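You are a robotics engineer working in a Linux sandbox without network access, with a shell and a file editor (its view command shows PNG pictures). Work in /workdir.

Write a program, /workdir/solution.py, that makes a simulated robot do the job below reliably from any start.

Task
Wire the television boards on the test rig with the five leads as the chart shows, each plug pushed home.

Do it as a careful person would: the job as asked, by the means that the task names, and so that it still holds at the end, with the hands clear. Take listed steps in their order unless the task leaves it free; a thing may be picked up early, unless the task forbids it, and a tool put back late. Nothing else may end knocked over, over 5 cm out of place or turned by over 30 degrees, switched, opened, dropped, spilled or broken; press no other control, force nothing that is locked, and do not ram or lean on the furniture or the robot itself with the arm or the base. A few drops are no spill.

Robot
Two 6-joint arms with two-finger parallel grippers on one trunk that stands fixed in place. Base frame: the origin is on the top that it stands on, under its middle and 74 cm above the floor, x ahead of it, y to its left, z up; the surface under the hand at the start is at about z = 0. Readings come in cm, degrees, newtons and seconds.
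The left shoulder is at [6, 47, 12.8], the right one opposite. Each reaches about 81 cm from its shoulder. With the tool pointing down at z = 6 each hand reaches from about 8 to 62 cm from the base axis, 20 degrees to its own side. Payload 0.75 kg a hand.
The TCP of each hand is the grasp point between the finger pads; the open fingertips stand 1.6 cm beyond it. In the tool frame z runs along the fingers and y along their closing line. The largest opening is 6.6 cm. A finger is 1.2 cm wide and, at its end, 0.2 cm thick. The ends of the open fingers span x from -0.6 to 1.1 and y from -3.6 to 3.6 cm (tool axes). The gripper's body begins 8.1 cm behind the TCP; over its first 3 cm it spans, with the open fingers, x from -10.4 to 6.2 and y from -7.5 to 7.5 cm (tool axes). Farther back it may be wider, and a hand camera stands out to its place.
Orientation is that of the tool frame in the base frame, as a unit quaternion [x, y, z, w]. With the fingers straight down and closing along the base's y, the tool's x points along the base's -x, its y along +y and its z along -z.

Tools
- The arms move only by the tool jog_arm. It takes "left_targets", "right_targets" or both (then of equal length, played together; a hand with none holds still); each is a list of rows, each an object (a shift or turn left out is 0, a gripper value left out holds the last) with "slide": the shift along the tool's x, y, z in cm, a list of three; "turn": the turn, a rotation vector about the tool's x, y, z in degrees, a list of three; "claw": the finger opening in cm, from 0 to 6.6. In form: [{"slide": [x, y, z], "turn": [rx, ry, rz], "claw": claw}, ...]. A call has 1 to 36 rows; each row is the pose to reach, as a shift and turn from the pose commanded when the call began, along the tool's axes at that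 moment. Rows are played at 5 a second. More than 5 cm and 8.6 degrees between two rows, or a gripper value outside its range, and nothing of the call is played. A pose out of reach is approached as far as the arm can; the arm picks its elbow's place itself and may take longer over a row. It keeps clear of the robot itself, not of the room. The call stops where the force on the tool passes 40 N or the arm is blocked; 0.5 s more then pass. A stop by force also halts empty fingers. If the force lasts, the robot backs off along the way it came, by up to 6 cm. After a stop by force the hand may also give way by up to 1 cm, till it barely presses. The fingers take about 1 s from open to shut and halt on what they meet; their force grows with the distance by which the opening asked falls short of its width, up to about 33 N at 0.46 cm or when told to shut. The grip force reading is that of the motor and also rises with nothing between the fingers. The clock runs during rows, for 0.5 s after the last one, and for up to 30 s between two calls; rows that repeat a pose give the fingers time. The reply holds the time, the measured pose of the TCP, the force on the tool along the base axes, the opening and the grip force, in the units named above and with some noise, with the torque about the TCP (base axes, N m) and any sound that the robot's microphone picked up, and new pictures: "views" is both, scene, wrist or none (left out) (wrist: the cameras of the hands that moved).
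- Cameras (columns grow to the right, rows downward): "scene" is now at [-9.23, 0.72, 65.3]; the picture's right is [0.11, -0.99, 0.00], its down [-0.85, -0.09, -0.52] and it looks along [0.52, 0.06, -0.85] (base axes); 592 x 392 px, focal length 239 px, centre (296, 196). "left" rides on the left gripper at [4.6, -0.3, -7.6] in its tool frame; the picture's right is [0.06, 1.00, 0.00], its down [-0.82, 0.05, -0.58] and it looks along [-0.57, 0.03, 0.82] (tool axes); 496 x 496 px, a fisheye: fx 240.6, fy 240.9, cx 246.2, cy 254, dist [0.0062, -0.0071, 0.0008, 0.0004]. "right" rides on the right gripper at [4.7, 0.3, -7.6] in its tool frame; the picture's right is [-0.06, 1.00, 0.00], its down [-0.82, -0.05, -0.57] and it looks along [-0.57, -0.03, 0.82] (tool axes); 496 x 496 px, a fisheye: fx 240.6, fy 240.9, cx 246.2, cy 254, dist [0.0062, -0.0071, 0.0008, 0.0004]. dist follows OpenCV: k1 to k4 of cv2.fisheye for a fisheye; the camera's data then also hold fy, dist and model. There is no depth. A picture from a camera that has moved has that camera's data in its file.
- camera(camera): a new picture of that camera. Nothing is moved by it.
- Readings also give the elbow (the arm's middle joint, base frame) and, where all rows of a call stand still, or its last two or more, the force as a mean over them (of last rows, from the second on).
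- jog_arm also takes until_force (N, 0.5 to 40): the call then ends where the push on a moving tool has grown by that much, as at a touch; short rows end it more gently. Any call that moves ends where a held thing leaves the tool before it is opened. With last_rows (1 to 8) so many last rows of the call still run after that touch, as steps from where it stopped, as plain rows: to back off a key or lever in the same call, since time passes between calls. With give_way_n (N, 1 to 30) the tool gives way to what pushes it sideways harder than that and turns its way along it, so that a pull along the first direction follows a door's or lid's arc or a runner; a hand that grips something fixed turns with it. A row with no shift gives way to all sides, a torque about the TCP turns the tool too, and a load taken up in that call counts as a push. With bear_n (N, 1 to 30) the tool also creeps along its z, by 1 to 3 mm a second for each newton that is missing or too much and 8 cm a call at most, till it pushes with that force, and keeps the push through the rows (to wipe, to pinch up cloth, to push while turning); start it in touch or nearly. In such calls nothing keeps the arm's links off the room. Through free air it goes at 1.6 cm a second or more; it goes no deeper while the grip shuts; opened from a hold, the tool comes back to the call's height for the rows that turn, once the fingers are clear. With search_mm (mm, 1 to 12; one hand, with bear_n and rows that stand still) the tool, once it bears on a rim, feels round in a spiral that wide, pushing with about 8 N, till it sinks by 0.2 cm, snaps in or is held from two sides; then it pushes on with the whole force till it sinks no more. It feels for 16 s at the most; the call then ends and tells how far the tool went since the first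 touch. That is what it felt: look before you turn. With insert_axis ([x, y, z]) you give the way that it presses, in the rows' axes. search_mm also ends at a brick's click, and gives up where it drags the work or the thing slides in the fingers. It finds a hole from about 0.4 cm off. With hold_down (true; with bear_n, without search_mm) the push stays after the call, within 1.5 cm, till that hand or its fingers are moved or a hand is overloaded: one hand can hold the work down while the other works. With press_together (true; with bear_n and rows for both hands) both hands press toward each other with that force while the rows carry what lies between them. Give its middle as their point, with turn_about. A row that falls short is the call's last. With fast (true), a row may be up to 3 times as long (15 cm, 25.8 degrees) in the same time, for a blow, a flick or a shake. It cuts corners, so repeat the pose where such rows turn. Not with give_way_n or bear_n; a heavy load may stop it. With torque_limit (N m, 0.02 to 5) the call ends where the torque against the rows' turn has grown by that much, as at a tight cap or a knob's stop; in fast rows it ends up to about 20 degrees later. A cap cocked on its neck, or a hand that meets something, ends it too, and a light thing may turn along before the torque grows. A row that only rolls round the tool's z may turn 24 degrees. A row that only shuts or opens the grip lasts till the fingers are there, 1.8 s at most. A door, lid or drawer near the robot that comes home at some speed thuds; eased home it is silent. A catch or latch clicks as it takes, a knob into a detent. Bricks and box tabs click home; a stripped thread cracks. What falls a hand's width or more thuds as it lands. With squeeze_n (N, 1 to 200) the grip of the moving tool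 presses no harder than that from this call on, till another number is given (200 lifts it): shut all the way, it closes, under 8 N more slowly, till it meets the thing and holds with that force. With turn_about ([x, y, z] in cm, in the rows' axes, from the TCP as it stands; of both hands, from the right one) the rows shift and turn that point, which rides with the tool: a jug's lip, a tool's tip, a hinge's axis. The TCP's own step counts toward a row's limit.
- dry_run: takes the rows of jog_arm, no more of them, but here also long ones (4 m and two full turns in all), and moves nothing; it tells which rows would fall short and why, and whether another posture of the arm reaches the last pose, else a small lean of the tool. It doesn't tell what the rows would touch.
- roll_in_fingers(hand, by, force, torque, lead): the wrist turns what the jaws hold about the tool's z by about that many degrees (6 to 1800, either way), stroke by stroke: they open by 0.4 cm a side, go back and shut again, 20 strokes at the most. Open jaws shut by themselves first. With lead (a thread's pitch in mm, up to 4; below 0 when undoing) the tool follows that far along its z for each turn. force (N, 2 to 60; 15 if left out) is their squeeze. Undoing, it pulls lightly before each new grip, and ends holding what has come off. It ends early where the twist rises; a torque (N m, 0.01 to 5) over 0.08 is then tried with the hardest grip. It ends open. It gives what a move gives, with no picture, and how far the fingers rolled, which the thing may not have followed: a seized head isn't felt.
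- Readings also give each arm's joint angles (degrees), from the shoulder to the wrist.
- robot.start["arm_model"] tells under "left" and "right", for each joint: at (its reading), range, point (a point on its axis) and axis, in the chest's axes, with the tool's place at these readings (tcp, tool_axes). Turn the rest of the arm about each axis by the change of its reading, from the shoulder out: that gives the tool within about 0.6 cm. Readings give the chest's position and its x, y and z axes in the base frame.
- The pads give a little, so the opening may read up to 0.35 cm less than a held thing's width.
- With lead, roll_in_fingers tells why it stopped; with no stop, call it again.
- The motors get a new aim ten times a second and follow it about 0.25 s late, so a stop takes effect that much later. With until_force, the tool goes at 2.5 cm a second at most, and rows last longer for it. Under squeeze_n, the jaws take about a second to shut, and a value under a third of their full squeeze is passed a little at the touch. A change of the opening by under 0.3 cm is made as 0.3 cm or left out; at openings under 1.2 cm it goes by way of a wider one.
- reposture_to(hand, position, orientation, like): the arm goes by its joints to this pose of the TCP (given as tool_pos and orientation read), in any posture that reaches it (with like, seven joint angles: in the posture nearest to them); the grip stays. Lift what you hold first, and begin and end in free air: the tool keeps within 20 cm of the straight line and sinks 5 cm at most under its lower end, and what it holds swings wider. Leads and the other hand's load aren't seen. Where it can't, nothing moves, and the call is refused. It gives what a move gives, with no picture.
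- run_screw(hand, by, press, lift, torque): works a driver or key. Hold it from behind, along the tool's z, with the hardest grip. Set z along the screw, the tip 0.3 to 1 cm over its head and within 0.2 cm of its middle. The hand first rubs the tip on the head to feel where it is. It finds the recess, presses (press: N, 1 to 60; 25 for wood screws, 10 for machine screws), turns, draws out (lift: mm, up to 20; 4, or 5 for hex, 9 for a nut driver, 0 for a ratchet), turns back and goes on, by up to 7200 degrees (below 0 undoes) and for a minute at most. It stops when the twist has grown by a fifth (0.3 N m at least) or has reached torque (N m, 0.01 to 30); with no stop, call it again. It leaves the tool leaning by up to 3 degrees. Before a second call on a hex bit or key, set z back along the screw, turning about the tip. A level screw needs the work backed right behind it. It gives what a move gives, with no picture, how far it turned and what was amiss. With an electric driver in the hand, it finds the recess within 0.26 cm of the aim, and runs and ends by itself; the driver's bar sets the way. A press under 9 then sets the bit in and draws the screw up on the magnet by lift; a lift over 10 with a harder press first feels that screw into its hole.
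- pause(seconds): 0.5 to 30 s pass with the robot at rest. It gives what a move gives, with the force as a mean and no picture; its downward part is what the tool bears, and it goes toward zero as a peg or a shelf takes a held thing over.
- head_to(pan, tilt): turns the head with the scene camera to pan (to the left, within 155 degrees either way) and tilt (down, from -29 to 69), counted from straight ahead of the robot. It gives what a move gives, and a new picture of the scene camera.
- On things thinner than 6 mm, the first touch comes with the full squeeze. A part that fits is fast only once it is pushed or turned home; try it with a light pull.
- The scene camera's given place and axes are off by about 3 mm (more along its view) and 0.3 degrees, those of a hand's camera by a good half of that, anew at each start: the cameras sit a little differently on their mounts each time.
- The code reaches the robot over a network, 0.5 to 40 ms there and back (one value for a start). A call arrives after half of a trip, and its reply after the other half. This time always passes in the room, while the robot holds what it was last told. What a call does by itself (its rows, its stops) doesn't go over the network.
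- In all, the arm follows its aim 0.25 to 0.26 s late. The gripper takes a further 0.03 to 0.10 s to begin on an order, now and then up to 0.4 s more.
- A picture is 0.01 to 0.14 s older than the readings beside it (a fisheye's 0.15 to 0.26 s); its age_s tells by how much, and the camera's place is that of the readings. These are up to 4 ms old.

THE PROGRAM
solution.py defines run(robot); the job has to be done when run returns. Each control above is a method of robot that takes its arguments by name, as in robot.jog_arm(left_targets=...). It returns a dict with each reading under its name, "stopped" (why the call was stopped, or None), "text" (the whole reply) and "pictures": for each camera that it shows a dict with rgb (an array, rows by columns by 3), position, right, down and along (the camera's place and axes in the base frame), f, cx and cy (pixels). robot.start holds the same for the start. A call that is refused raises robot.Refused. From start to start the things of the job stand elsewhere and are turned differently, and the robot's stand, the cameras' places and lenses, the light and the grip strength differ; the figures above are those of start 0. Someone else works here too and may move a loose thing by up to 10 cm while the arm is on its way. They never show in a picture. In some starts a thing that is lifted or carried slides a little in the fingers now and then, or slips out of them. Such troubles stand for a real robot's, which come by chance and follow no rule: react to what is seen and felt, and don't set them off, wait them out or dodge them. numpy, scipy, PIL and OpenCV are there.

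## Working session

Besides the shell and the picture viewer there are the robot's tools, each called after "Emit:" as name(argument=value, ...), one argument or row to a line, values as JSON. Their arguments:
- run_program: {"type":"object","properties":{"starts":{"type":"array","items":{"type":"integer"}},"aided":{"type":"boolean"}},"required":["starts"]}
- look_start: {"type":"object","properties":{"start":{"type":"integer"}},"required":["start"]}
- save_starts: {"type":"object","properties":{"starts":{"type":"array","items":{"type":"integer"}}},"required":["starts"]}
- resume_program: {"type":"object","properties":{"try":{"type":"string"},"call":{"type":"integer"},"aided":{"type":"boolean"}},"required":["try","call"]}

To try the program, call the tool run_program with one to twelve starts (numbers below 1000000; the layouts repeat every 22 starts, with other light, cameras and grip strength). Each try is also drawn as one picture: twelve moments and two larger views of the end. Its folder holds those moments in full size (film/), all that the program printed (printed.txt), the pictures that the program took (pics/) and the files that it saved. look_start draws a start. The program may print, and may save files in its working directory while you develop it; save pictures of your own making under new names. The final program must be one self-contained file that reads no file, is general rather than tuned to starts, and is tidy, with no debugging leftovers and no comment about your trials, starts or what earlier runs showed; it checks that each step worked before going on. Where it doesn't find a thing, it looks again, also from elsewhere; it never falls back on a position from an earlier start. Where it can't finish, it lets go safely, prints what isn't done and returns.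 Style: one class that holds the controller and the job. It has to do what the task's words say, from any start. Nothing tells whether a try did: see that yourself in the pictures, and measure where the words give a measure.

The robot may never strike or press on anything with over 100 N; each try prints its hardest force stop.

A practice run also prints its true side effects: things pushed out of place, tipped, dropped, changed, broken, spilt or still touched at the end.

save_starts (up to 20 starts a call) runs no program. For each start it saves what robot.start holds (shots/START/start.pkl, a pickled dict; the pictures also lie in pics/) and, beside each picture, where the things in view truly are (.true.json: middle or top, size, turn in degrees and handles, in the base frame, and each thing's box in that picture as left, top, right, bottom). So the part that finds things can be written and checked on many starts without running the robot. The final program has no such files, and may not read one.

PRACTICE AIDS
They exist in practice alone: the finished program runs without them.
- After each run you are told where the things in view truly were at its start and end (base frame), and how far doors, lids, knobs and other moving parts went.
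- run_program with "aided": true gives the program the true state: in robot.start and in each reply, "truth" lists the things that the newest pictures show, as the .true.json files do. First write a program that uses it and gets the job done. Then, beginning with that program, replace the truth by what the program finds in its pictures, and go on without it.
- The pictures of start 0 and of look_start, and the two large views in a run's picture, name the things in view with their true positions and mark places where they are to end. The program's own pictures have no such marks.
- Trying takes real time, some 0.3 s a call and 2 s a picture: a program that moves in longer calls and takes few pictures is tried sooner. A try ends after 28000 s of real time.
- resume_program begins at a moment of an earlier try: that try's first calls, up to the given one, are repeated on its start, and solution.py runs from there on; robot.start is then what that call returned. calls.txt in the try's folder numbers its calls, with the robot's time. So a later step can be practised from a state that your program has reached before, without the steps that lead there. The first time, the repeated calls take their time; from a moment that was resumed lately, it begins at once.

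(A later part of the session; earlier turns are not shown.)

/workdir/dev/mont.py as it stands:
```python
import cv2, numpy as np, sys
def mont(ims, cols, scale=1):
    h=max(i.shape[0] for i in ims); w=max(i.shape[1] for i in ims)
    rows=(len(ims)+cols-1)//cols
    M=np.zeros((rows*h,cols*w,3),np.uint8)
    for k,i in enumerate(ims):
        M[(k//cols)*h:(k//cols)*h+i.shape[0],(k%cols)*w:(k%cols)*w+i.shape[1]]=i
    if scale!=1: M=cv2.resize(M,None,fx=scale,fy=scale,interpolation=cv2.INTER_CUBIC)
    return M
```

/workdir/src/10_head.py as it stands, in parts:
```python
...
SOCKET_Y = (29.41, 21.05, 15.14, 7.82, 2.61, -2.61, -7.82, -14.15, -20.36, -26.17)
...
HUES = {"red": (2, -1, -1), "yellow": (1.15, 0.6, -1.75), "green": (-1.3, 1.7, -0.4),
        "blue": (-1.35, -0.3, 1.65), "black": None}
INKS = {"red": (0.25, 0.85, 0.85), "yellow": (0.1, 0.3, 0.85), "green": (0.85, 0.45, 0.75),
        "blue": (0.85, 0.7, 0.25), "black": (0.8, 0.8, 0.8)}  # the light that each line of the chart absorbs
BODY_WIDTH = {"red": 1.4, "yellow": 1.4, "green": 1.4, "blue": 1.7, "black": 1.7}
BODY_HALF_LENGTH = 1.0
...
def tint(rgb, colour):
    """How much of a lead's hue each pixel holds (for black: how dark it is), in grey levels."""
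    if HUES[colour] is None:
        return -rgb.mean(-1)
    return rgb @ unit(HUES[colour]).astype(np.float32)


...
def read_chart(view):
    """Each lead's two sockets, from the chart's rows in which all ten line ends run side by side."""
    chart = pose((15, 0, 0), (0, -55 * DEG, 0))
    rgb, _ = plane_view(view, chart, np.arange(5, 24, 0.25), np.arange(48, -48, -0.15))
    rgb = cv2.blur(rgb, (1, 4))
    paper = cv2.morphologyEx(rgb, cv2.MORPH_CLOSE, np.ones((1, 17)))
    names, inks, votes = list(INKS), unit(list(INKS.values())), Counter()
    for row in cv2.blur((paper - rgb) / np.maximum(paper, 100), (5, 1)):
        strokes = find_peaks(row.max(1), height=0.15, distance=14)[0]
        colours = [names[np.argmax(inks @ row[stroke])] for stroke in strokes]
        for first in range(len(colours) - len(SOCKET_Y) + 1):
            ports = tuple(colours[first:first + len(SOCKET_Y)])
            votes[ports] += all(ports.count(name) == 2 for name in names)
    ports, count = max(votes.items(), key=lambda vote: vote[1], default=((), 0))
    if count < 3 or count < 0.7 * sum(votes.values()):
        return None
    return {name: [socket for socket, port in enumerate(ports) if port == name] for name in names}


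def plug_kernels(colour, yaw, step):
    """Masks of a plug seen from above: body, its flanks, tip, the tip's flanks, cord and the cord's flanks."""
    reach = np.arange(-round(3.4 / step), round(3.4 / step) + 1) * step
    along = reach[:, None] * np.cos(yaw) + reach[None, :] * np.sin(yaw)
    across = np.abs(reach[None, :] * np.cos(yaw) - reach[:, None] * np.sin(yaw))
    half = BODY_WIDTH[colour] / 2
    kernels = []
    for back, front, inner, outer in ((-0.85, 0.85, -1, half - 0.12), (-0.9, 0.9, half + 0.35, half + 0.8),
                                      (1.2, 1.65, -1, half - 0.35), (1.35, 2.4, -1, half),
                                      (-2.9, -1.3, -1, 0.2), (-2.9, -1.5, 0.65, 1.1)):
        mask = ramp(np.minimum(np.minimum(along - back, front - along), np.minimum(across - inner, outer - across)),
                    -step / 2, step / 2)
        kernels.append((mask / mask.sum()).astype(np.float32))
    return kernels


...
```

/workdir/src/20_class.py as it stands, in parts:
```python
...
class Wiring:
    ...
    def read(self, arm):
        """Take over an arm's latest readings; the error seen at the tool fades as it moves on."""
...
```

```bash
cd /workdir && cat src/30_job.py; cat dev/mk.sh; cat dev/tail.py; cat dev/t_chart.py dev/t_chart1.py dev/show.py dev/rec.py
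```

```text
    def survey(self, colour, sockets):
        """The loose plugs of a lead, sought from above, first where they are most likely to lie."""
        free = [socket for socket in sockets if socket not in self.plugged]
        middle = self.last_seen.get(colour, np.array([-8, np.mean([SOCKET_Y[socket] for socket in free])]))
        found = []
        for back, aside in ((0, 0), (0, 14), (0, -14), (8, 0), (8, 14), (8, -14), (0, 28), (0, -28)):
            place = np.array([np.clip(middle[0] + 2, -8, -3) - back, middle[1] + aside, TRAVEL_Z])
            arm = self.take_arm(place)
            self.rise(arm)
            over = hand_pose(place, tilt=0)
            if not self.can_reach(arm, over) or not self.go(arm, over, within=1, pace=4, hold=3, claw=OPEN):
                continue
            view = self.look(arm)
            self.sight_rig(arm, view)
            for fit in spot_plugs(view, colour, place - (3, 0, 0), 20):
                if all(np.linalg.norm(fit.pose[:2, 3] - other[:2, 3]) > 1.6 for other in found):
                    found.append(fit.pose)
            if len(found) >= len(free):
                break
        return found[:len(free)]

    # ------------------------------------------------------------ one plug

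    def plan_grip(self, arm, plug):
        """The tool's pose in a lying plug's frame that the arm reaches and that keeps clear of the rig."""
        for tilt in (TILT, 5 * DEG):
            grip = grip_pose(tilt)
            if self.can_reach(arm, pose((0, 0, 5.5)) @ plug @ grip, plug @ grip):
                return grip
        return None

    def pick(self, arm, colour, plug):
        """Take a lying plug by its flanks, looking again on the way down."""
        width = BODY_WIDTH[colour]
        self.rise(arm)
        plug = laid_flat(plug)
        grip = self.plan_grip(arm, plug)
        if grip is None:
            return False
        for height, opening, radius in ((5.5, OPEN, 6), (1.9, width + 1.1, 3.5)):
            goal = plug @ grip @ pose((0, 0, -height))
            above = [hand_pose((*goal[:2, 3], 10), heading(goal))] if opening == OPEN else []
            if not self.go(arm, *above, goal, within=0.3, pace=3 if above else 1.2, hold=3, claw=opening):
                return False
            view = self.look(arm)
            self.sight_rig(arm, view)
            fits = spot_plugs(view, colour, plug[:2, 3], radius)
            if not fits:
                return False
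            fit = min(fits, key=lambda fit: np.linalg.norm(fit.pose[:2, 3] - plug[:2, 3]))
            if np.linalg.norm(fit.pose[:2, 3] - plug[:2, 3]) > (2.5 if opening == OPEN else 1.0):
                return False
            plug = laid_flat(fit.pose)
        if not self.go(arm, plug @ grip @ pose((0, 0, -0.8)), within=0.15, pace=0.8):
            return False
        for _ in range(3):
            self.move(arm, plug @ grip, pace=0.4, hold=3)
            miss = (inverse(plug) @ self.tool(arm))[:3, 3] - grip[:3, 3]
            if abs(miss[0]) < 0.3 and abs(miss[1]) < 0.3 and miss[2] < 0.14:
                break
        lying = inverse(self.tool(arm)) @ fit.pose
        self.grip(arm, 0.0)
        if not -0.35 < arm.opening - width < 0.1:
            self.grip(arm, width + 1.1)
            return False
        arm.held = centred(lying)
        return self.sight_plug(arm, self.look(arm), colour, (0.15, 0.04, 0.06, 1 * DEG, 1.5 * DEG, 1.2 * DEG)).good or True

    def holds(self, arm, colour):
        return -0.35 < arm.opening - BODY_WIDTH[colour] < 0.15

    def sight_plug(self, arm, view, colour, spread):
        """Correct how the plug sits in the fingers."""
        tool = view.camera @ inverse(arm.mount)
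        fit = fit_plug(view, colour, tool @ arm.held, spread, span=6)
        fit.good = fit.count >= 12 and fit.share > 0.6
        if fit.good:
            arm.held = inverse(tool) @ fit.pose
        return fit

    def tip(self, arm, socket):
        """Where the held plug's tip is, counted from the middle of a socket's mouth."""
        return apply(self.tool(arm) @ arm.held, (TIP_END, 0, 0)) - (FACE_X, SOCKET_Y[socket], AXIS_Z)

    def tool_for(self, arm, socket, tip):
        """The tool's pose that has the held plug in line with a socket and its tip at this place."""
        return pose(np.add(tip, (FACE_X - TIP_END, SOCKET_Y[socket], AXIS_Z))) @ inverse(arm.held)

    def carry(self, arm, colour, socket):
        """Lift the plug over the other leads and bring it before its socket."""
        tool = self.tool(arm)
        lifted = tool @ pose((0, 0, -4.6))
        lifted[0, 3] = min(lifted[0, 3], -4.5)
        before = self.tool_for(arm, socket, (-2.8, 0, 1.2))
        self.move(arm, lifted, pace=1.2, hold=0)
        return self.holds(arm, colour) and self.go(arm, before, within=0.5, pace=1.8) and self.holds(arm, colour)

    def insert(self, arm, colour, socket):
        """Line the plug up with the socket and push it home."""
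        for bias in ((0, 0), (0, 0), (0, 0.1), (0, -0.1)):
            self.go(arm, self.tool_for(arm, socket, (-1.4, *bias)), within=0.2, pace=0.8, hold=3)
            if not self.holds(arm, colour):
                return False
            view = self.look(arm)
            self.sight_rig(arm, view)
            if not self.sight_plug(arm, view, colour, (0.12, 0.04, 0.08, 1 * DEG, 1.5 * DEG, 1.2 * DEG)).good:
                return False
            self.go(arm, self.tool_for(arm, socket, (-0.5, *bias)), within=0.12, pace=0.4, hold=3)
            self.sight_rig(arm, self.look(arm))
            for _ in range(4):
                self.move(arm, self.tool_for(arm, socket, (0.05, *bias)), pace=0.2, hold=3)
                self.sight_rig(arm, self.look(arm))
                depth, *miss = self.tip(arm, socket) - (0, *bias)
                if depth > 0.2 or abs(miss[0]) < 0.12 and abs(miss[1]) < 0.09:
                    break
                self.go(arm, self.tool_for(arm, socket, (-0.3, *bias)), within=0.1, tries=2)
            if self.press(arm, socket, bias):
                return True
        return False

    def press(self, arm, socket, bias):
        """Push straight and ever harder until the plug snaps home."""
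        self.snapped = False
        for force in (4, 8, 12, 16, 20, 24, 28, 32):
            depth = self.tip(arm, socket)[0]
            if depth < 0.12 and force > 20:
                break
            goal = pose((0.06, 0, 0)) @ self.tool(arm) if depth > 0.12 else self.tool_for(arm, socket, (depth + 0.06, *bias))
            if not self.move(arm, goal, push=(force, 0, 0), hold=3) or self.snapped:
                break
        self.move(arm, self.tool(arm), hold=3)
        return self.snapped

    def let_go(self, arm, colour):
        self.grip(arm, BODY_WIDTH[colour] + 1.2)
        arm.held = None
        self.rise(arm)

    def lay_down(self, arm, colour):
        """Put a plug that is still held back on the table, clear of the rig, and let go."""
        if self.holds(arm, colour):
            plug = self.tool(arm) @ arm.held
            back = pose((min(plug[0, 3] - 1, -6), plug[1, 3], 0), (0, 0, heading(plug)))
            self.move(arm, *(pose((0, 0, z)) @ back @ inverse(arm.held) for z in (plug[2, 3], 0.9)), pace=1.2)
        self.last_seen[colour] = self.tool(arm)[:2, 3]
        self.let_go(arm, colour)

    # ------------------------------------------------------------ the job

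    def prepare(self):
        """Park the arms, measure the hand cameras, find the rig and read the chart."""
        for arm in self.arms.values():
            self.park(arm)
            self.calibrate_mount(arm)
        for head in (None, (0, 48), (-10, 52), (10, 44)):
            reply = self.robot.camera(camera="scene") if head is None else self.robot.head_to(pan=head[0], tilt=head[1])
            picture = reply["pictures"]["scene"]
            view = make_view(picture, camera_pose(picture), lens_mask(picture))
            rig = find_rig(view)
            if rig is None:
                continue
            view.camera = inverse(rig) @ view.camera
            chart = read_chart(view)
            if chart:
                self.to_rig = inverse(rig)
                for colour in chart:
                    seen = find_plugs(view, colour, np.arange(-24, 3, 0.2), np.arange(-45, 48, 0.2))[:1]
                    if seen:
                        self.last_seen[colour] = seen[0][1][:2, 3]
                return chart
        return None

    def choose(self, plugs, sockets):
        """The plug to take next and its socket: the one that leaves the other plug trailing behind it."""
        free = [socket for socket in sockets if socket not in self.plugged]
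        plugs = sorted(plugs, key=lambda plug: -plug[1, 3])
        if len(plugs) < len(free):
            return plugs[0], min(free, key=lambda socket: abs(SOCKET_Y[socket] - plugs[0][1, 3]))
        return max(zip(plugs, free, (1, -1)), key=lambda pair: pair[2] * (SOCKET_Y[pair[1]] - pair[0][1, 3]))[:2]

    def wire(self, colour, sockets):
        """Bring both plugs of a lead home."""
        for _ in range(6):
            if all(socket in self.plugged for socket in sockets):
                return
            plugs = self.survey(colour, sockets)
            if not plugs:
                return
            plug, socket = self.choose(plugs, sockets)
            self.last_seen[colour] = plug[:2, 3]
            arm = self.take_arm(plug[:2, 3], np.array([-1, SOCKET_Y[socket]]))
            if not self.pick(arm, colour, plug):
                continue
            if self.carry(arm, colour, socket) and self.insert(arm, colour, socket):
                self.plugged[socket] = colour
                del self.last_seen[colour]
                self.let_go(arm, colour)
            else:
                self.lay_down(arm, colour)

    def run(self):
        chart = self.prepare()
        if chart is None:
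            print("Not done: the rig or its chart could not be made out; nothing was wired.")
            return
        for colour in sorted(chart, key=lambda colour: (-np.ptp(chart[colour]), -chart[colour][0])):
            self.wire(colour, chart[colour])
        for arm in self.arms.values():
            self.park(arm)
        missing = [f"{colour} plug in socket {socket + 1}" for colour in chart for socket in chart[colour] if socket not in self.plugged]
        print("Not done: " + ", ".join(missing) if missing else "All five leads are plugged home.")


def run(robot):
    Wiring(robot).run()
cd /workdir
cat src/10_head.py src/20_class.py src/30_job.py > final.py
cat final.py dev/dbg.py dev/rec.py dev/tail.py $@ > solution.py && python -c "import solution"


class Dbg(Wiring):
    def __init__(s, robot):
        s.R = Rec(robot); s.n = 0; s.shots = []; s.depth = 0
        super().__init__(s.R)
    def p(s, *a): print(f'[{len(s.R.log)-1:3d}]' + '  ' * s.depth, *a)
    def shot(s, tag, v, arm, plugs=(), colour=None):
        items = [(rig_model(s.plugged), inverse(v.camera), (0, 255, 0), None)] + [(plug_model(colour), inverse(v.camera) @ p, (255, 0, 255), None) for p in plugs]
        cv2.imwrite(f'd{len(s.R.log)-1:03d}_{tag}.jpg', overlay(v, items, 2))
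    def look(s, arm):
        v = super().look(arm); v.call = len(s.R.log) - 1; v.arm = arm
        s.shots.append(dict(call=v.call, hand=arm.hand, view=v, mount=arm.mount, opening=arm.opening, held=arm.held, plugged=dict(s.plugged), camera0=v.camera, doubt=arm.doubt))
        return v
    def sight_rig(s, arm, v):
        t0 = s.tool(arm); f = super().sight_rig(arm, v); d = twist(s.tool(arm) @ inverse(t0))
        s.p('rig', arm.hand, 'ok' if f.good else 'BAD', f.count, round(f.share, 2), s.tool(arm)[:3, 3] - t0[:3, 3], d[3:] / DEG, 'at', s.tool(arm)[:3, 3]); s.shot('rig', v, arm)
        return f
    def sight_plug(s, arm, v, colour, *a, **k):
        h0 = arm.held; f = super().sight_plug(arm, v, colour, *a, **k)
        s.p('held', 'ok' if f.good else 'BAD', f.count, round(f.share, 2), 'd', f.twist[:3], f.twist[3:] / DEG, '|', fmt(grip_pose(TILT) @ arm.held), 'w', arm.opening); s.shot('held', v, arm, [f.pose], colour)
        return f
    def move(s, arm, *g, **k):
        r = super().move(arm, *g, **k); F = s.readings.get(arm.hand + '_mean force', s.readings[arm.hand + '_force'])
        if 'push' in k or not r or np.linalg.norm(F) > 11 or s.readings.get('heard') or (s.socket is not None and arm.held is not None):
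            s.p('move', k.get('push', ''), 'F', F, 'tip' if s.socket is not None and arm.held is not None else 'miss', s.tip(arm, s.socket) if s.socket is not None and arm.held is not None else s.tool(arm)[:3, 3] - g[-1][:3, 3], s.readings['stopped'] or '', s.readings.get('heard') or '')
        return r
    def go(s, arm, *g, **k):
        r = super().go(arm, *g, **k)
        if not r: s.p('GO FAILED', s.tool(arm)[:3, 3] - g[-1][:3, 3], s.readings['stopped'])
        return r
    def grip(s, arm, o):
        r = super().grip(arm, o); s.p('grip', o, arm.opening, s.readings[arm.hand + '_grasp_force'], s.readings['stopped'] or '', s.readings.get('heard') or '', 'at', s.tool(arm)[:3, 3]); return r
    def can_reach(s, arm, *t):
        r = super().can_reach(arm, *t)
        if not r: s.p('UNREACHABLE', arm.hand, t[-1][:3, 3], s.R.log[-1][2]['text'][:300] if s.R.log[-1][0] == 'dry_run' else '')
        return r
    socket = None
def _trace(name):
    f = getattr(Wiring, name)
    def g(s, *a, **k):
        def sh(x): return x.hand if hasattr(x, 'hand') else fmt(x) if getattr(x, 'shape', 0) == (4, 4) else [sh(y) for y in x] if isinstance(x, (list, tuple)) else x
        s.p('>', name, *[sh(x) for x in a]); s.depth += 1
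        if name in ('wire', 'pick', 'carry'): s.states[len(s.R.log) - 1] = (name, copy.deepcopy({k: v for k, v in s.__dict__.items() if k not in ('R', 'robot', 'shots', 'states', 'readings')}))
        if name == 'insert': s.socket = a[2]
        r = f(s, *a, **k); s.depth -= 1
        if name == 'insert': s.socket = None
        if r is not None: s.p('<', name, 'FAILED' if r is False else sh(r))
        return r
    setattr(Dbg, name, g)
Dbg.states = {}
for _n in ('prepare', 'wire', 'survey', 'pick', 'carry', 'insert', 'lay_down', 'press', 'check', 'drag_clear', 'plan_grip', 'is_home', 'reseat'):
    if hasattr(Wiring, _n): _trace(_n)
_spot = spot_plugs
def spot_plugs(view, colour, centre, radius):
    r = _spot(view, colour, centre, radius)
    for f in r: W.p('spot', colour, round(f.score, 2), f.count, round(f.share, 2), fmt(f.pose))
    if not r: W.p('spot', colour, 'NOTHING')
    W.shots[-1].update(colour=colour, centre=centre, radius=radius)
    W.shot('spot', view, view.arm, [f.pose for f in r], colour)
    return r
def dump(w):
    for sh in w.shots: sh['camera'] = sh.pop('view').camera
    pickle.dump((w.R.log, w.shots, w.to_rig, w.states), open('log.pkl', 'wb'))
def run(robot):
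    global W
    W = w = Dbg(robot)
    try: w.run()
    finally:
        dump(w); print('\n' * 2000)
import sys,pickle,json,time,glob; sys.path.insert(0,'dev')
exec(open('src/10_head.py').read())
for f in sorted(glob.glob('runs/*/log.pkl')):
    if f<'runs/006': continue
    L=pickle.load(open(f,'rb'))[0]
    for P in [r['pictures']['scene'] for n,kw,r in L if n=='camera' and kw['camera']=='scene'][:1]:
        v=make_view(P,camera_pose(P),lens_mask(P)); rig=find_rig(v); v.camera=inverse(rig)@v.camera
        print(f,read_chart(v))
import sys,pickle,json,time,glob; sys.path.insert(0,'dev')
exec(open('src/10_head.py').read())
np.set_printoptions(linewidth=220,suppress=True,precision=2)
L=pickle.load(open('runs/006_start0/log.pkl','rb'))[0]
P=[r['pictures']['scene'] for n,kw,r in L if n=='camera' and kw['camera']=='scene'][0]
view=make_view(P,camera_pose(P),lens_mask(P)); rig=find_rig(view); view.camera=inverse(rig)@view.camera
chart = pose((15, 0, 0), (0, -55 * DEG, 0))
rgb, _ = plane_view(view, chart, np.arange(5, 24, 0.25), np.arange(48, -48, -0.15))
rgb = cv2.blur(rgb, (1, 4))
paper = cv2.morphologyEx(rgb, cv2.MORPH_CLOSE, np.ones((1, 17)))
names, inks = list(INKS), unit(list(INKS.values()))
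ink=cv2.blur((paper - rgb) / np.maximum(paper, 100), (5, 1))
for i,row in enumerate(ink):
    strokes = find_peaks(row.max(1), height=0.15, distance=14)[0]
    if 20<i<48: print(i,[names[np.argmax(inks @ row[stroke])][:3] for stroke in strokes], row[strokes].ravel() if i%6==0 else '')
cv2.imwrite('dev/v/a.png',cv2.resize(np.r_[rgb,255-ink*255][::-1,:,::-1].clip(0,255).astype(np.uint8),None,fx=2,fy=3))
import sys,glob; sys.path.insert(0,'dev')
from mont import *
d=sys.argv[1]; cols=int(sys.argv[2]); crop=[int(x) for x in sys.argv[3].split(',')]; sc=float(sys.argv[4])
ims=[]
for k in sys.argv[5:]:
    for f in sorted(glob.glob(f'{d}/d{k}_*.png')):
        im=cv2.imread(f)[crop[1]:crop[3],crop[0]:crop[2]].copy(); im=cv2.resize(im,None,fx=sc,fy=sc,interpolation=cv2.INTER_AREA if sc<1 else cv2.INTER_CUBIC)
        cv2.putText(im,f.split('/')[-1][:-4],(4,16),0,0.55,(0,255,255),1,cv2.LINE_AA); ims.append(im)
cv2.imwrite('dev/v/a.png',mont(ims,cols))


import pickle, copy, time
np.set_printoptions(linewidth=220, suppress=True, precision=2)
class Rec:
    def __init__(s, robot):
        s.r = robot; s.start = robot.start; s.log = [('start', {}, robot.start)]; s.Refused = robot.Refused
    def __getattr__(s, n):
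        f = getattr(s.r, n)
        def g(**kw):
            rep = f(**kw); s.log.append((n, kw, rep)); return rep
        return g
def fmt(T):
    z = T[:3, 2]
    return f"{T[:3,3]} yaw {heading(T)/DEG:.1f} roll {np.arcsin(T[2,1])/DEG:.1f} pitch {np.arcsin(T[2,0])/DEG:.1f}"
```

View /workdir/start0/pics/000_scene.png

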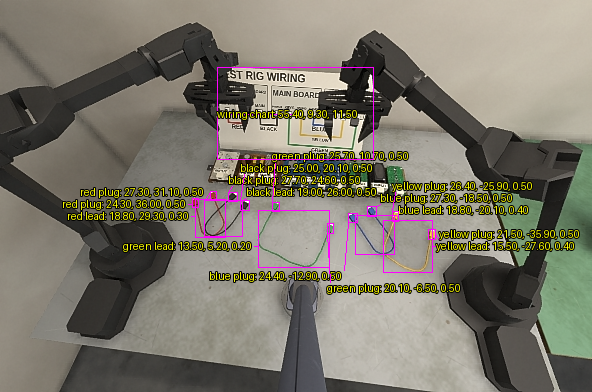

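```bash
cd /workdir && python dev/t_chart1.py; ls runs/008_start0 runs/007_start0 | head -40; cat dev/t_chart0.py; cat dev/lay.py
```

```text
21 ['red', 'bla', 'bla', 'bla', 'bla', 'yel', 'bla', 'bla', 'yel', 'gre'] 
22 ['red', 'bla', 'bla', 'bla', 'bla', 'yel', 'bla', 'bla', 'yel', 'gre'] 
23 ['red', 'bla', 'bla', 'bla', 'bla', 'yel', 'bla', 'bla', 'yel', 'gre'] 
24 ['bla', 'bla', 'bla', 'bla', 'bla', 'yel', 'bla', 'bla', 'yel', 'gre'] [0.3  0.45 0.48 0.35 0.51 0.54 0.45 0.46 0.49 0.63 0.65 0.67 0.48 0.37 0.47 0.13 0.17 0.42 0.34 0.3  0.23 0.43 0.39 0.31 0.11 0.16 0.4  0.42 0.31 0.41]
25 ['bla', 'bla', 'bla', 'bla', 'bla', 'yel', 'blu', 'bla', 'yel', 'bla'] 
26 ['bla', 'bla', 'bla', 'bla', 'bla', 'yel', 'bla', 'bla', 'yel', 'bla'] 
27 ['bla', 'bla', 'bla', 'bla', 'bla', 'yel', 'bla', 'bla', 'yel', 'bla', 'bla'] 
28 ['bla', 'bla', 'bla', 'bla', 'bla', 'yel', 'bla', 'bla', 'yel', 'gre', 'bla'] 
29 ['bla', 'bla', 'bla', 'bla', 'bla', 'yel', 'bla', 'bla', 'yel', 'gre', 'bla'] 
30 ['bla', 'bla', 'bla', 'bla', 'bla', 'yel', 'bla', 'bla', 'yel', 'gre'] [0.34 0.49 0.52 0.3  0.45 0.48 0.53 0.54 0.57 0.62 0.63 0.66 0.44 0.33 0.42 0.11 0.15 0.35 0.42 0.39 0.29 0.5  0.46 0.37 0.1  0.14 0.37 0.42 0.32 0.42]
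31 ['bla', 'red', 'bla', 'bla', 'gre', 'yel', 'bla', 'bla', 'yel', 'gre'] 
32 ['bla', 'red', 'bla', 'bla', 'bla', 'red', 'bla', 'bla', 'yel', 'bla'] 
33 ['bla', 'bla', 'bla', 'bla', 'bla', 'blu', 'blu', 'yel', 'bla'] 
34 ['bla', 'bla', 'bla', 'bla', 'bla', 'gre'] 
35 ['bla', 'bla', 'bla', 'bla', 'bla', 'bla', 'bla', 'bla', 'bla'] 
36 ['bla', 'bla', 'bla', 'bla', 'bla', 'bla', 'bla', 'bla', 'bla', 'bla', 'bla'] [0.24 0.25 0.27 0.24 0.24 0.26 0.15 0.15 0.15 0.32 0.32 0.33 0.22 0.22 0.24 0.15 0.15 0.15 0.23 0.22 0.24 0.31 0.31 0.32 0.23 0.24 0.25 0.2  0.2  0.21 0.24 0.24 0.25]
37 ['bla', 'bla', 'bla', 'bla', 'bla', 'bla', 'bla', 'bla', 'bla', 'bla'] 
38 ['bla', 'bla', 'bla', 'bla', 'bla', 'bla', 'bla', 'bla', 'bla'] 
39 ['bla', 'bla', 'bla', 'bla', 'bla', 'bla', 'bla', 'bla'] 
40 ['bla', 'bla', 'bla', 'bla', 'bla', 'bla', 'bla', 'bla'] 
41 ['bla', 'bla', 'bla', 'bla', 'bla', 'bla'] 
42 ['bla', 'bla', 'bla', 'bla', 'bla', 'bla'] [0.14 0.14 0.16 0.18 0.19 0.19 0.19 0.2  0.22 0.16 0.16 0.18 0.2  0.21 0.23 0.2  0.21 0.23]
43 ['bla', 'bla', 'bla', 'bla', 'bla', 'bla', 'bla', 'bla', 'bla', 'bla'] 
44 ['bla', 'bla', 'bla', 'bla', 'bla', 'bla', 'bla', 'bla', 'bla', 'bla', 'bla'] 
45 ['bla', 'bla', 'bla', 'bla', 'bla', 'bla', 'bla', 'bla', 'bla', 'bla', 'bla', 'bla'] 
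46 ['bla', 'bla', 'bla', 'bla', 'bla', 'bla', 'bla', 'bla', 'bla', 'bla'] 
47 ['bla', 'bla', 'bla', 'bla', 'bla', 'bla', 'bla'] 
runs/007_start0:
calls.txt
d00_gap.png
d01_gap.png
d02_touch.png
d03_in.png
d04_gap.png
d05_gap.png
d06_touch.png
d07_in.png
d08_gap.png
d09_gap.png
d10_touch.png
d11_in.png
d12_gap.png
d13_gap.png
d14_touch.png
d15_in.png
d16_gap.png
d17_gap.png
d18_touch.png
d19_in.png
d20_gap.png
d21_gap.png
d22_touch.png
d23_in.png
d24_gap.png
d25_gap.png
d26_touch.png
d27_in.png
film
film.png
log.pkl
pics
printed.txt
solution.py

runs/008_start0:
calls.txt
film
import sys,pickle,json,time; sys.path.insert(0,'dev')
exec(open('src/10_head.py').read())
from mont import mont
L,shots=pickle.load(open('runs/006_start0/log.pkl','rb'))
P=[r for n,kw,r in L if n=='camera' and kw['camera']=='scene'][0]['pictures']['scene']
v=make_view(P,camera_pose(P),lens_mask(P)); rig=find_rig(v); v.camera=inverse(rig)@v.camera
ims=[]
for lean in (15,):
    F=pose((19,0,0),(0,-(90-lean)*DEG,0))
    rgb,_=plane_view(v,F,np.arange(30,-2,-0.1),np.arange(48,-48,-0.1)); ims.append(np.clip(rgb*1.1,0,255).astype(np.uint8)[...,::-1])
for s in (1,9,17):
    S=pickle.load(open(f'shots/{s}/start.pkl','rb')); P=S['pictures']['scene']
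    v=make_view(P,camera_pose(P),lens_mask(P)); rig=find_rig(v); v.camera=inverse(rig)@v.camera
    rgb,_=plane_view(v,F,np.arange(30,-2,-0.1),np.arange(48,-48,-0.1)); ims.append(np.clip(rgb*1.1,0,255).astype(np.uint8)[...,::-1])
cv2.imwrite('dev/v/a.png',mont(ims,1))
for s in range(20):
    T=json.load(open(f'shots/{s}/pics/000_scene.true.json'))['things']
    print([(t['centre'],t['yaw'],t['size']) for t in T if 'chart' in t['name']], pickle.load(open(f'shots/{s}/start.pkl','rb'))['head pan, tilt'])
import sys,pickle,json,time; sys.path.insert(0,'dev')
exec(open('src/10_head.py').read())
from mont import mont
W={'red':(0,1),'black':(2,3),'green':(4,9),'yellow':(5,8),'blue':(6,7)}
ims=[]
for s in range(20):
    S=pickle.load(open(f'shots/{s}/start.pkl','rb')); P=S['pictures']['scene']
    v=make_view(P,camera_pose(P),lens_mask(P)); rig=find_rig(v); v.camera=inverse(rig)@v.camera
    T=json.load(open(f'shots/{s}/pics/000_scene.true.json'))['things']; out=''
    for c in W:
        tr=sorted([t for t in T if t['name']==c+' plug'],key=lambda t:-t['centre'][1])
        for t,k in zip(tr,W[c]):
            p=apply(inverse(rig),t['centre']); out+=f"{p[0]:4.0f}{p[1]-SOCKET_Y[k]:4.0f}{(t['yaw']+270)%360-180:4.0f},"
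        out+=' |'
    print(f'{s:2d} {rig[0,3]:3.0f}{rig[1,3]:4.0f} |',out)
    rgb,_=plane_view(v,pose((0,0,.5)),np.arange(6,-30,-0.2),np.arange(50,-46,-0.2)); ims.append(np.clip(rgb*1.1,0,255).astype(np.uint8)[...,::-1])
cv2.imwrite('dev/v/a.png',mont(ims,3))
```

```bash
cd /workdir && python - <<'E'
s=open('src/10_head.py').read()
a=s.index('INKS = {'); b=s.index('BODY_WIDTH =')
s=s[:a]+s[b:]
a=s.index('    names, inks, votes = list(INKS)'); b=s.index('def plug_kernels')
s=s[:a]+'''    coloured, votes = [colour for colour in HUES if HUES[colour]], Counter()
    for row in cv2.blur((paper - rgb) / np.maximum(paper, 100), (5, 1)):
        inks = row[find_peaks(row.max(1), height=0.15, distance=14)[0]]
        for first in range(len(inks) - len(SOCKET_Y) + 1):
            ink = inks[first:first + len(SOCKET_Y)]
            tints = np.array([tint(-ink, colour) for colour in coloured]) / ink.max(1)
            palest = np.argsort(tints.max(0))[:2]
            ports = tuple("black" if socket in palest else coloured[best] for socket, best in enumerate(tints.argmax(0)))
            votes[ports] += all(ports.count(colour) == 2 for colour in HUES)
    ports, count = max(votes.items(), key=lambda vote: vote[1], default=((), 0))
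    if count < 3 or count < 0.7 * sum(votes.values()):
        return None
    return {colour: [socket for socket, port in enumerate(ports) if port == colour] for colour in HUES}


'''+s[b:]
open('src/10_head.py','w').write(s)
E
python dev/t_chart.py; sed -i 's/d{k}_\*.png/d{k}_*.jpg/' dev/show.py; python dev/lay.py; sh dev/mk.sh
```

```text
runs/006_start0/log.pkl {'red': [0, 1], 'yellow': [5, 8], 'green': [4, 9], 'blue': [6, 7], 'black': [2, 3]}
 0  32   0 |   -8   7  30,  -5  10  32, |  -4   9 -30,  -7  12 -21, |  -6   8 -18, -12  20 -18, |  -5 -23 -21, -10 -16 -20, |  -7  -5  34,  -5  -4  34, |
 1  42   5 |  -10   8 -31, -14  11 -31, |  -5  10 -37,  -9  12 -37, |  -7  13  12,  -3  24  12, | -15 -20   8, -13 -13   8, |  -4  -3  -7,  -5  -3  -7, |
 2  38  -5 |   -3   7 -18,  -5   9 -18, | -10  11 -15, -12  12 -15, | -13   9  20,  -7  21  20, |  -6 -20  10,  -4 -14  10, |  -5  -5   4,  -5  -5   4, |
 3  32   0 |  -14  -0  -5, -15   1  -5, |  -5  11  10,  -4  12  10, |  -9  11   5,  -7  22   5, | -12 -19 -29, -15 -12 -30, | -11  -1  14, -10  -1  15, |
 4  42  -5 |   -6  11   7,  -5  13   7, |  -7   5  28,  -4   6  28, | -11  13   2, -10  24   2, |  -8 -21  10,  -6 -15  10, |  -8  -5   0,  -8  -6   0, |
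 5  32  -0 |    1  10 -39,  -3  13 -39, | -14   8  16, -12   9  16, |  -4  13  -1,  -4  24  -1, | -17 -16 -17, -20  -9 -17, |  -6  -0  -8,  -7  -1  -8, |
 6  32   0 |   -7   8  19,  -5  10  19, |  -5  10   2,  -5  10   2, |  -3  11  -2,  -4  22  -1, |  -6 -24 -27, -11 -17 -27, | -10   6  16,  -9   5  12, |
 7  37  -5 |   -1  10 -31,  -5  13 -31, |  -7  13   6,  -6  14   6, | -11  13  21,  -5  25  21, | -14 -11  27,  -9  -3  27, | -11   6  30,  -8   7  30, |
 8  42   0 |   -5  12 -35,  -9  15 -35, |  -4   5  -5,  -4   6  -5, | -10  12  -2, -10  23  -2, | -11 -17 -20, -14 -10 -20, |  -6   0 -31,  -9   1 -31, |
 9  38  -0 |   -4  14  27,  -2  16  28, |  -5  14 -25,  -6  15 -24, |  -9   9  -1, -10  20  -1, |  -8 -20 -33, -14 -12 -33, | -14  -3  25, -11  -3  25, |
10  32  -0 |  -17   7  11, -16   9  11, |  -5  16  -9,  -6  16  -9, |  -7  11  -3,  -8  21  -3, | -11 -19 -24, -14 -11 -20, | -10  -2  10, -10  -1  14, |
11  32   0 |  -13  -2   8, -12   1  10, |  -7   2 -18,  -8   3 -18, |  -5   2  -5,  -7  13  -5, |  -7 -20 -10,  -9 -13 -10, |  -5  -2   0,  -5  -2   0, |
12  32   0 |  -14  -1  17, -12   2  17, |  -6  12  -5,  -7  13  -5, | -13   8  27,  -5  21  28, |  -7 -21 -16, -10 -14 -16, |  -5  -5  -2,  -4  -4  -2, |
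13  33   5 |   -0  11 -31,  -4  14 -31, | -14   9   7, -13  10   7, |  -9  10  -3, -10  21  -3, | -13 -20  21,  -9 -13  21, |  -8  -4 -24, -10  -4 -24, |
14  42 -10 |  -16   6  -6, -16   7  -6, |  -8  13  18,  -6  15  18, |  -5  12  -6,  -7  23  -6, | -10 -10   1, -10  -4   1, |  -7   1  20,  -5   1  20, |
15  37  -5 |   -8   5 -33, -12   8 -33, |  -3  12  -1,  -3  12  -1, |  -8  13   4,  -6  23   4, |  -8 -19 -24, -13 -11 -24, |  -8  -0   1,  -8  -1   1, |
16  36  -5 |   -5   7 -34,  -9  10 -34, | -11   9  18,  -8  11  18, |  -4   9 -17,  -9  20 -17, | -11 -10  31,  -6  -3  31, |  -4  -2   0,  -4  -2   0, |
17  37 -10 |  -16  -0  10, -17  -1  -4, |  -8   9  -8,  -9  10  -8, | -12  10  18,  -5  23  14, | -15  -9 -16, -18  -3 -16, |  -7  -1  -6,  -7  -1  -7, |
18  37  -5 |   -5  10 -27,  -8  12 -27, | -11  10   7, -10  11   7, |  -7  13  -5,  -8  24  -5, |  -5 -23 -17,  -9 -16 -17, | -12   1  15, -11   1  15, |
19  42  -0 |   -2   8 -32,  -5  11 -32, | -11   7  -2, -12   8  -2, |  -3  11   1,  -3  22   1, |  -9 -17  24,  -4 -10  24, | -15   7  21, -13   7  21, |
```

View /workdir/dev/v/a.png

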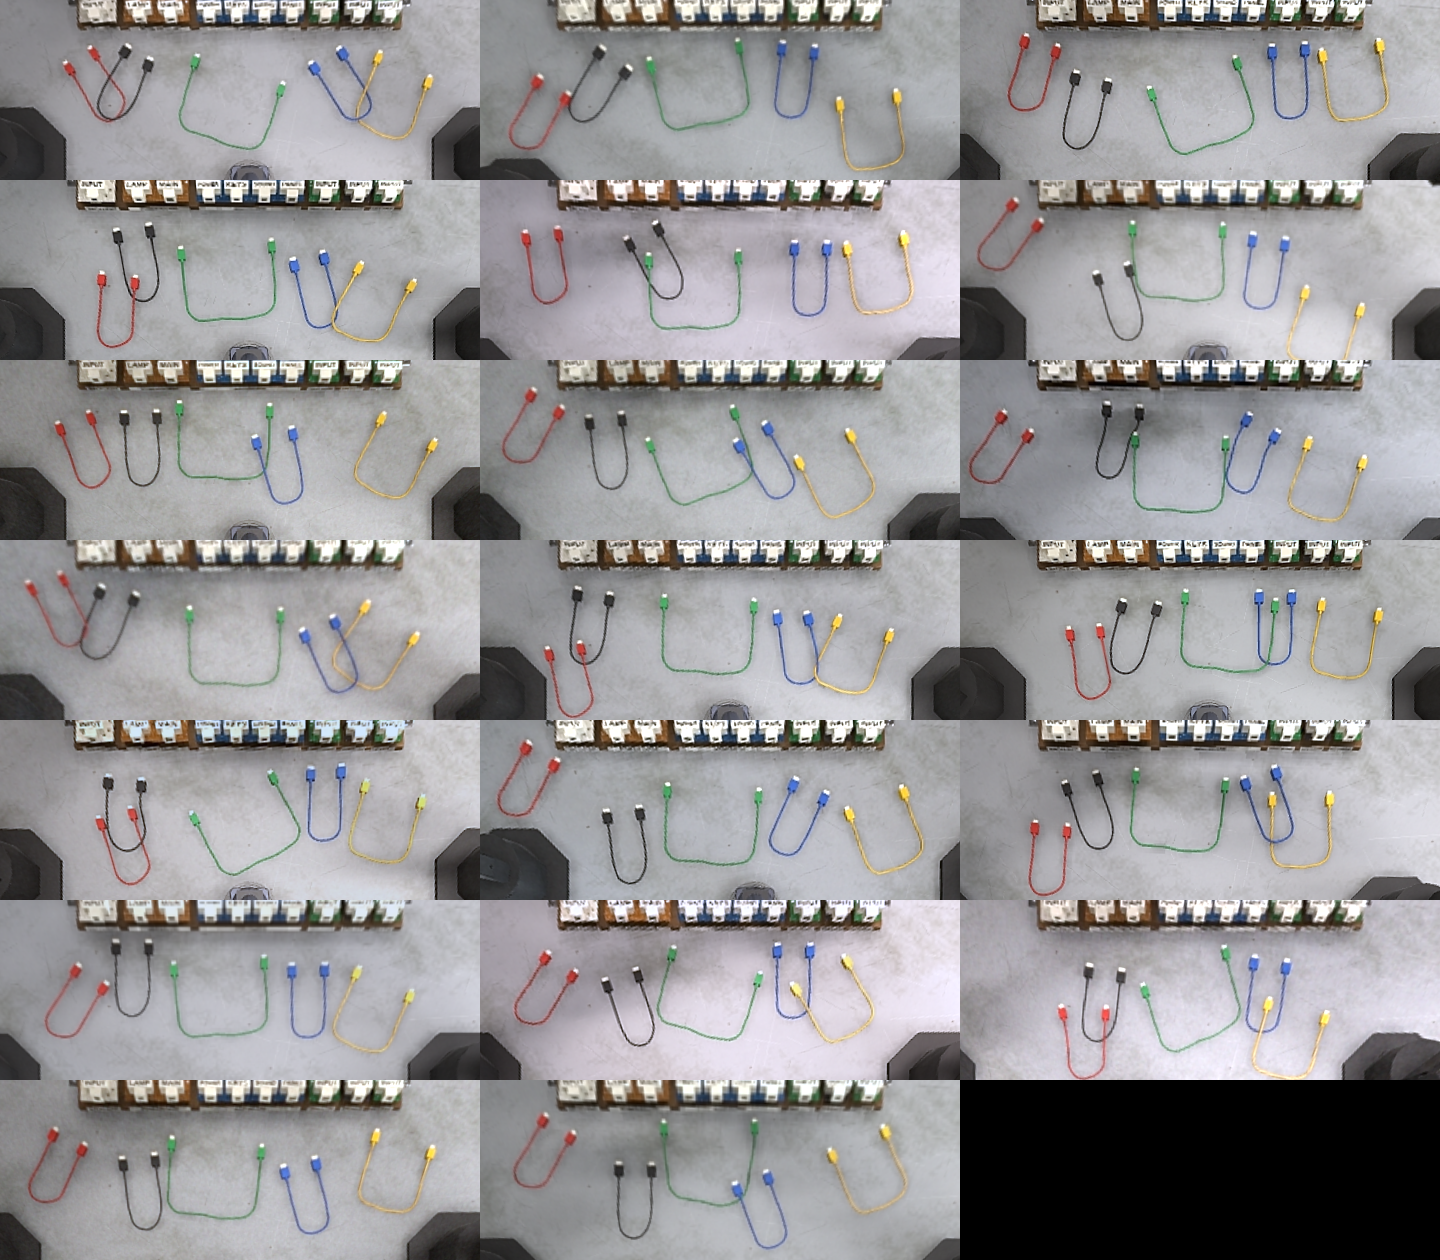

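Emit:
run_program(
  starts=[1],
  aided=true,
)

```text
start 1: the program ran to its end; ended at 578 s after 463 calls; force stops 0; side effects: none; picture: runs/009_start1/film.png
truly, at the start (base frame, cm): red lead middle [23.1, 44.5, 0.3]; red plug middle [31.8, 43.1, 0.5], turned -121.0 degrees; red plug middle [28.5, 37.5, 0.5], turned -121.0 degrees; black lead middle [28.8, 32.8, 0.3]; black plug middle [37.5, 30.7, 0.5], turned -127.0 degrees; black plug middle [33.6, 25.5, 0.5], turned -127.0 degrees; blue lead middle [29.7, -7.8, 0.3]; blue plug middle [38.3, -5.6, 0.5], turned -97.0 degrees; blue plug middle [37.5, -12.0, 0.5], turned -97.0 degrees; yellow lead middle [18.9, -23.9, 0.3]; yellow plug middle [27.1, -17.0, 0.5], turned -82.0 degrees; yellow plug middle [28.7, -28.4, 0.5], turned -82.0 degrees; green lead middle [27.2, 9.8, 0.2]; green plug middle [35.0, 20.7, 0.5], turned -78.0 degrees; green plug middle [38.7, 3.0, 0.5], turned -78.0 degrees; wiring chart middle [64.5, 12.0, 11.5], turned -90.0 degrees
truly, at the end (base frame, cm): red lead middle [32.9, 29.9, 2.8]; red plug middle [40.9, 34.0, 3.9], turned -90.0 degrees; red plug middle [40.9, 25.7, 4.0], turned -90.0 degrees; black lead middle [32.8, 15.9, 3.1]; black plug middle [40.9, 19.8, 4.0], turned -90.0 degrees; black plug middle [40.9, 12.5, 4.0], turned -90.0 degrees; blue lead middle [32.9, -6.1, 2.3]; blue plug middle [40.9, -3.1, 4.0], turned -91.0 degrees; blue plug middle [40.9, -9.4, 3.9], turned -90.0 degrees; yellow lead middle [32.5, -6.9, 3.0]; yellow plug middle [40.9, 2.1, 3.9], turned -89.0 degrees; yellow plug middle [40.9, -15.6, 4.0], turned -90.0 degrees; green lead middle [33.1, -7.1, 2.8]; green plug middle [40.9, 7.3, 4.0], turned -89.0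 degrees; green plug middle [40.9, -21.4, 4.0], turned -91.0 degrees; battery rest middle [11.9, -75.0, 0.6], turned -90.0 degrees
F [-7.63, 0.31, -6.23] tip [-0.07 -0.05 -0.04]  
[456]       move (12, 0, 0) F [-6.78, -1.91, -6.43] tip [ 0.06  0.01 -0.06]  
[457]       move (16, 0, 0) F [-14.67, 1.13, -3.84] tip [ 0.2  -0.02 -0.05]  
[458]       move (20, 0, 0) F [-13.69, -0.81, -7.39] tip [ 0.6   0.   -0.02]  snap
[459]       move  F [2.54, -0.71, -5.07] tip [ 0.6   0.04 -0.02]  
[459]     < press True
[459]   < insert True
[460]   grip 2.5999999999999996 2.58 0.1   at [-1.14 29.44  5.26]
All five leads are plugged home.
```

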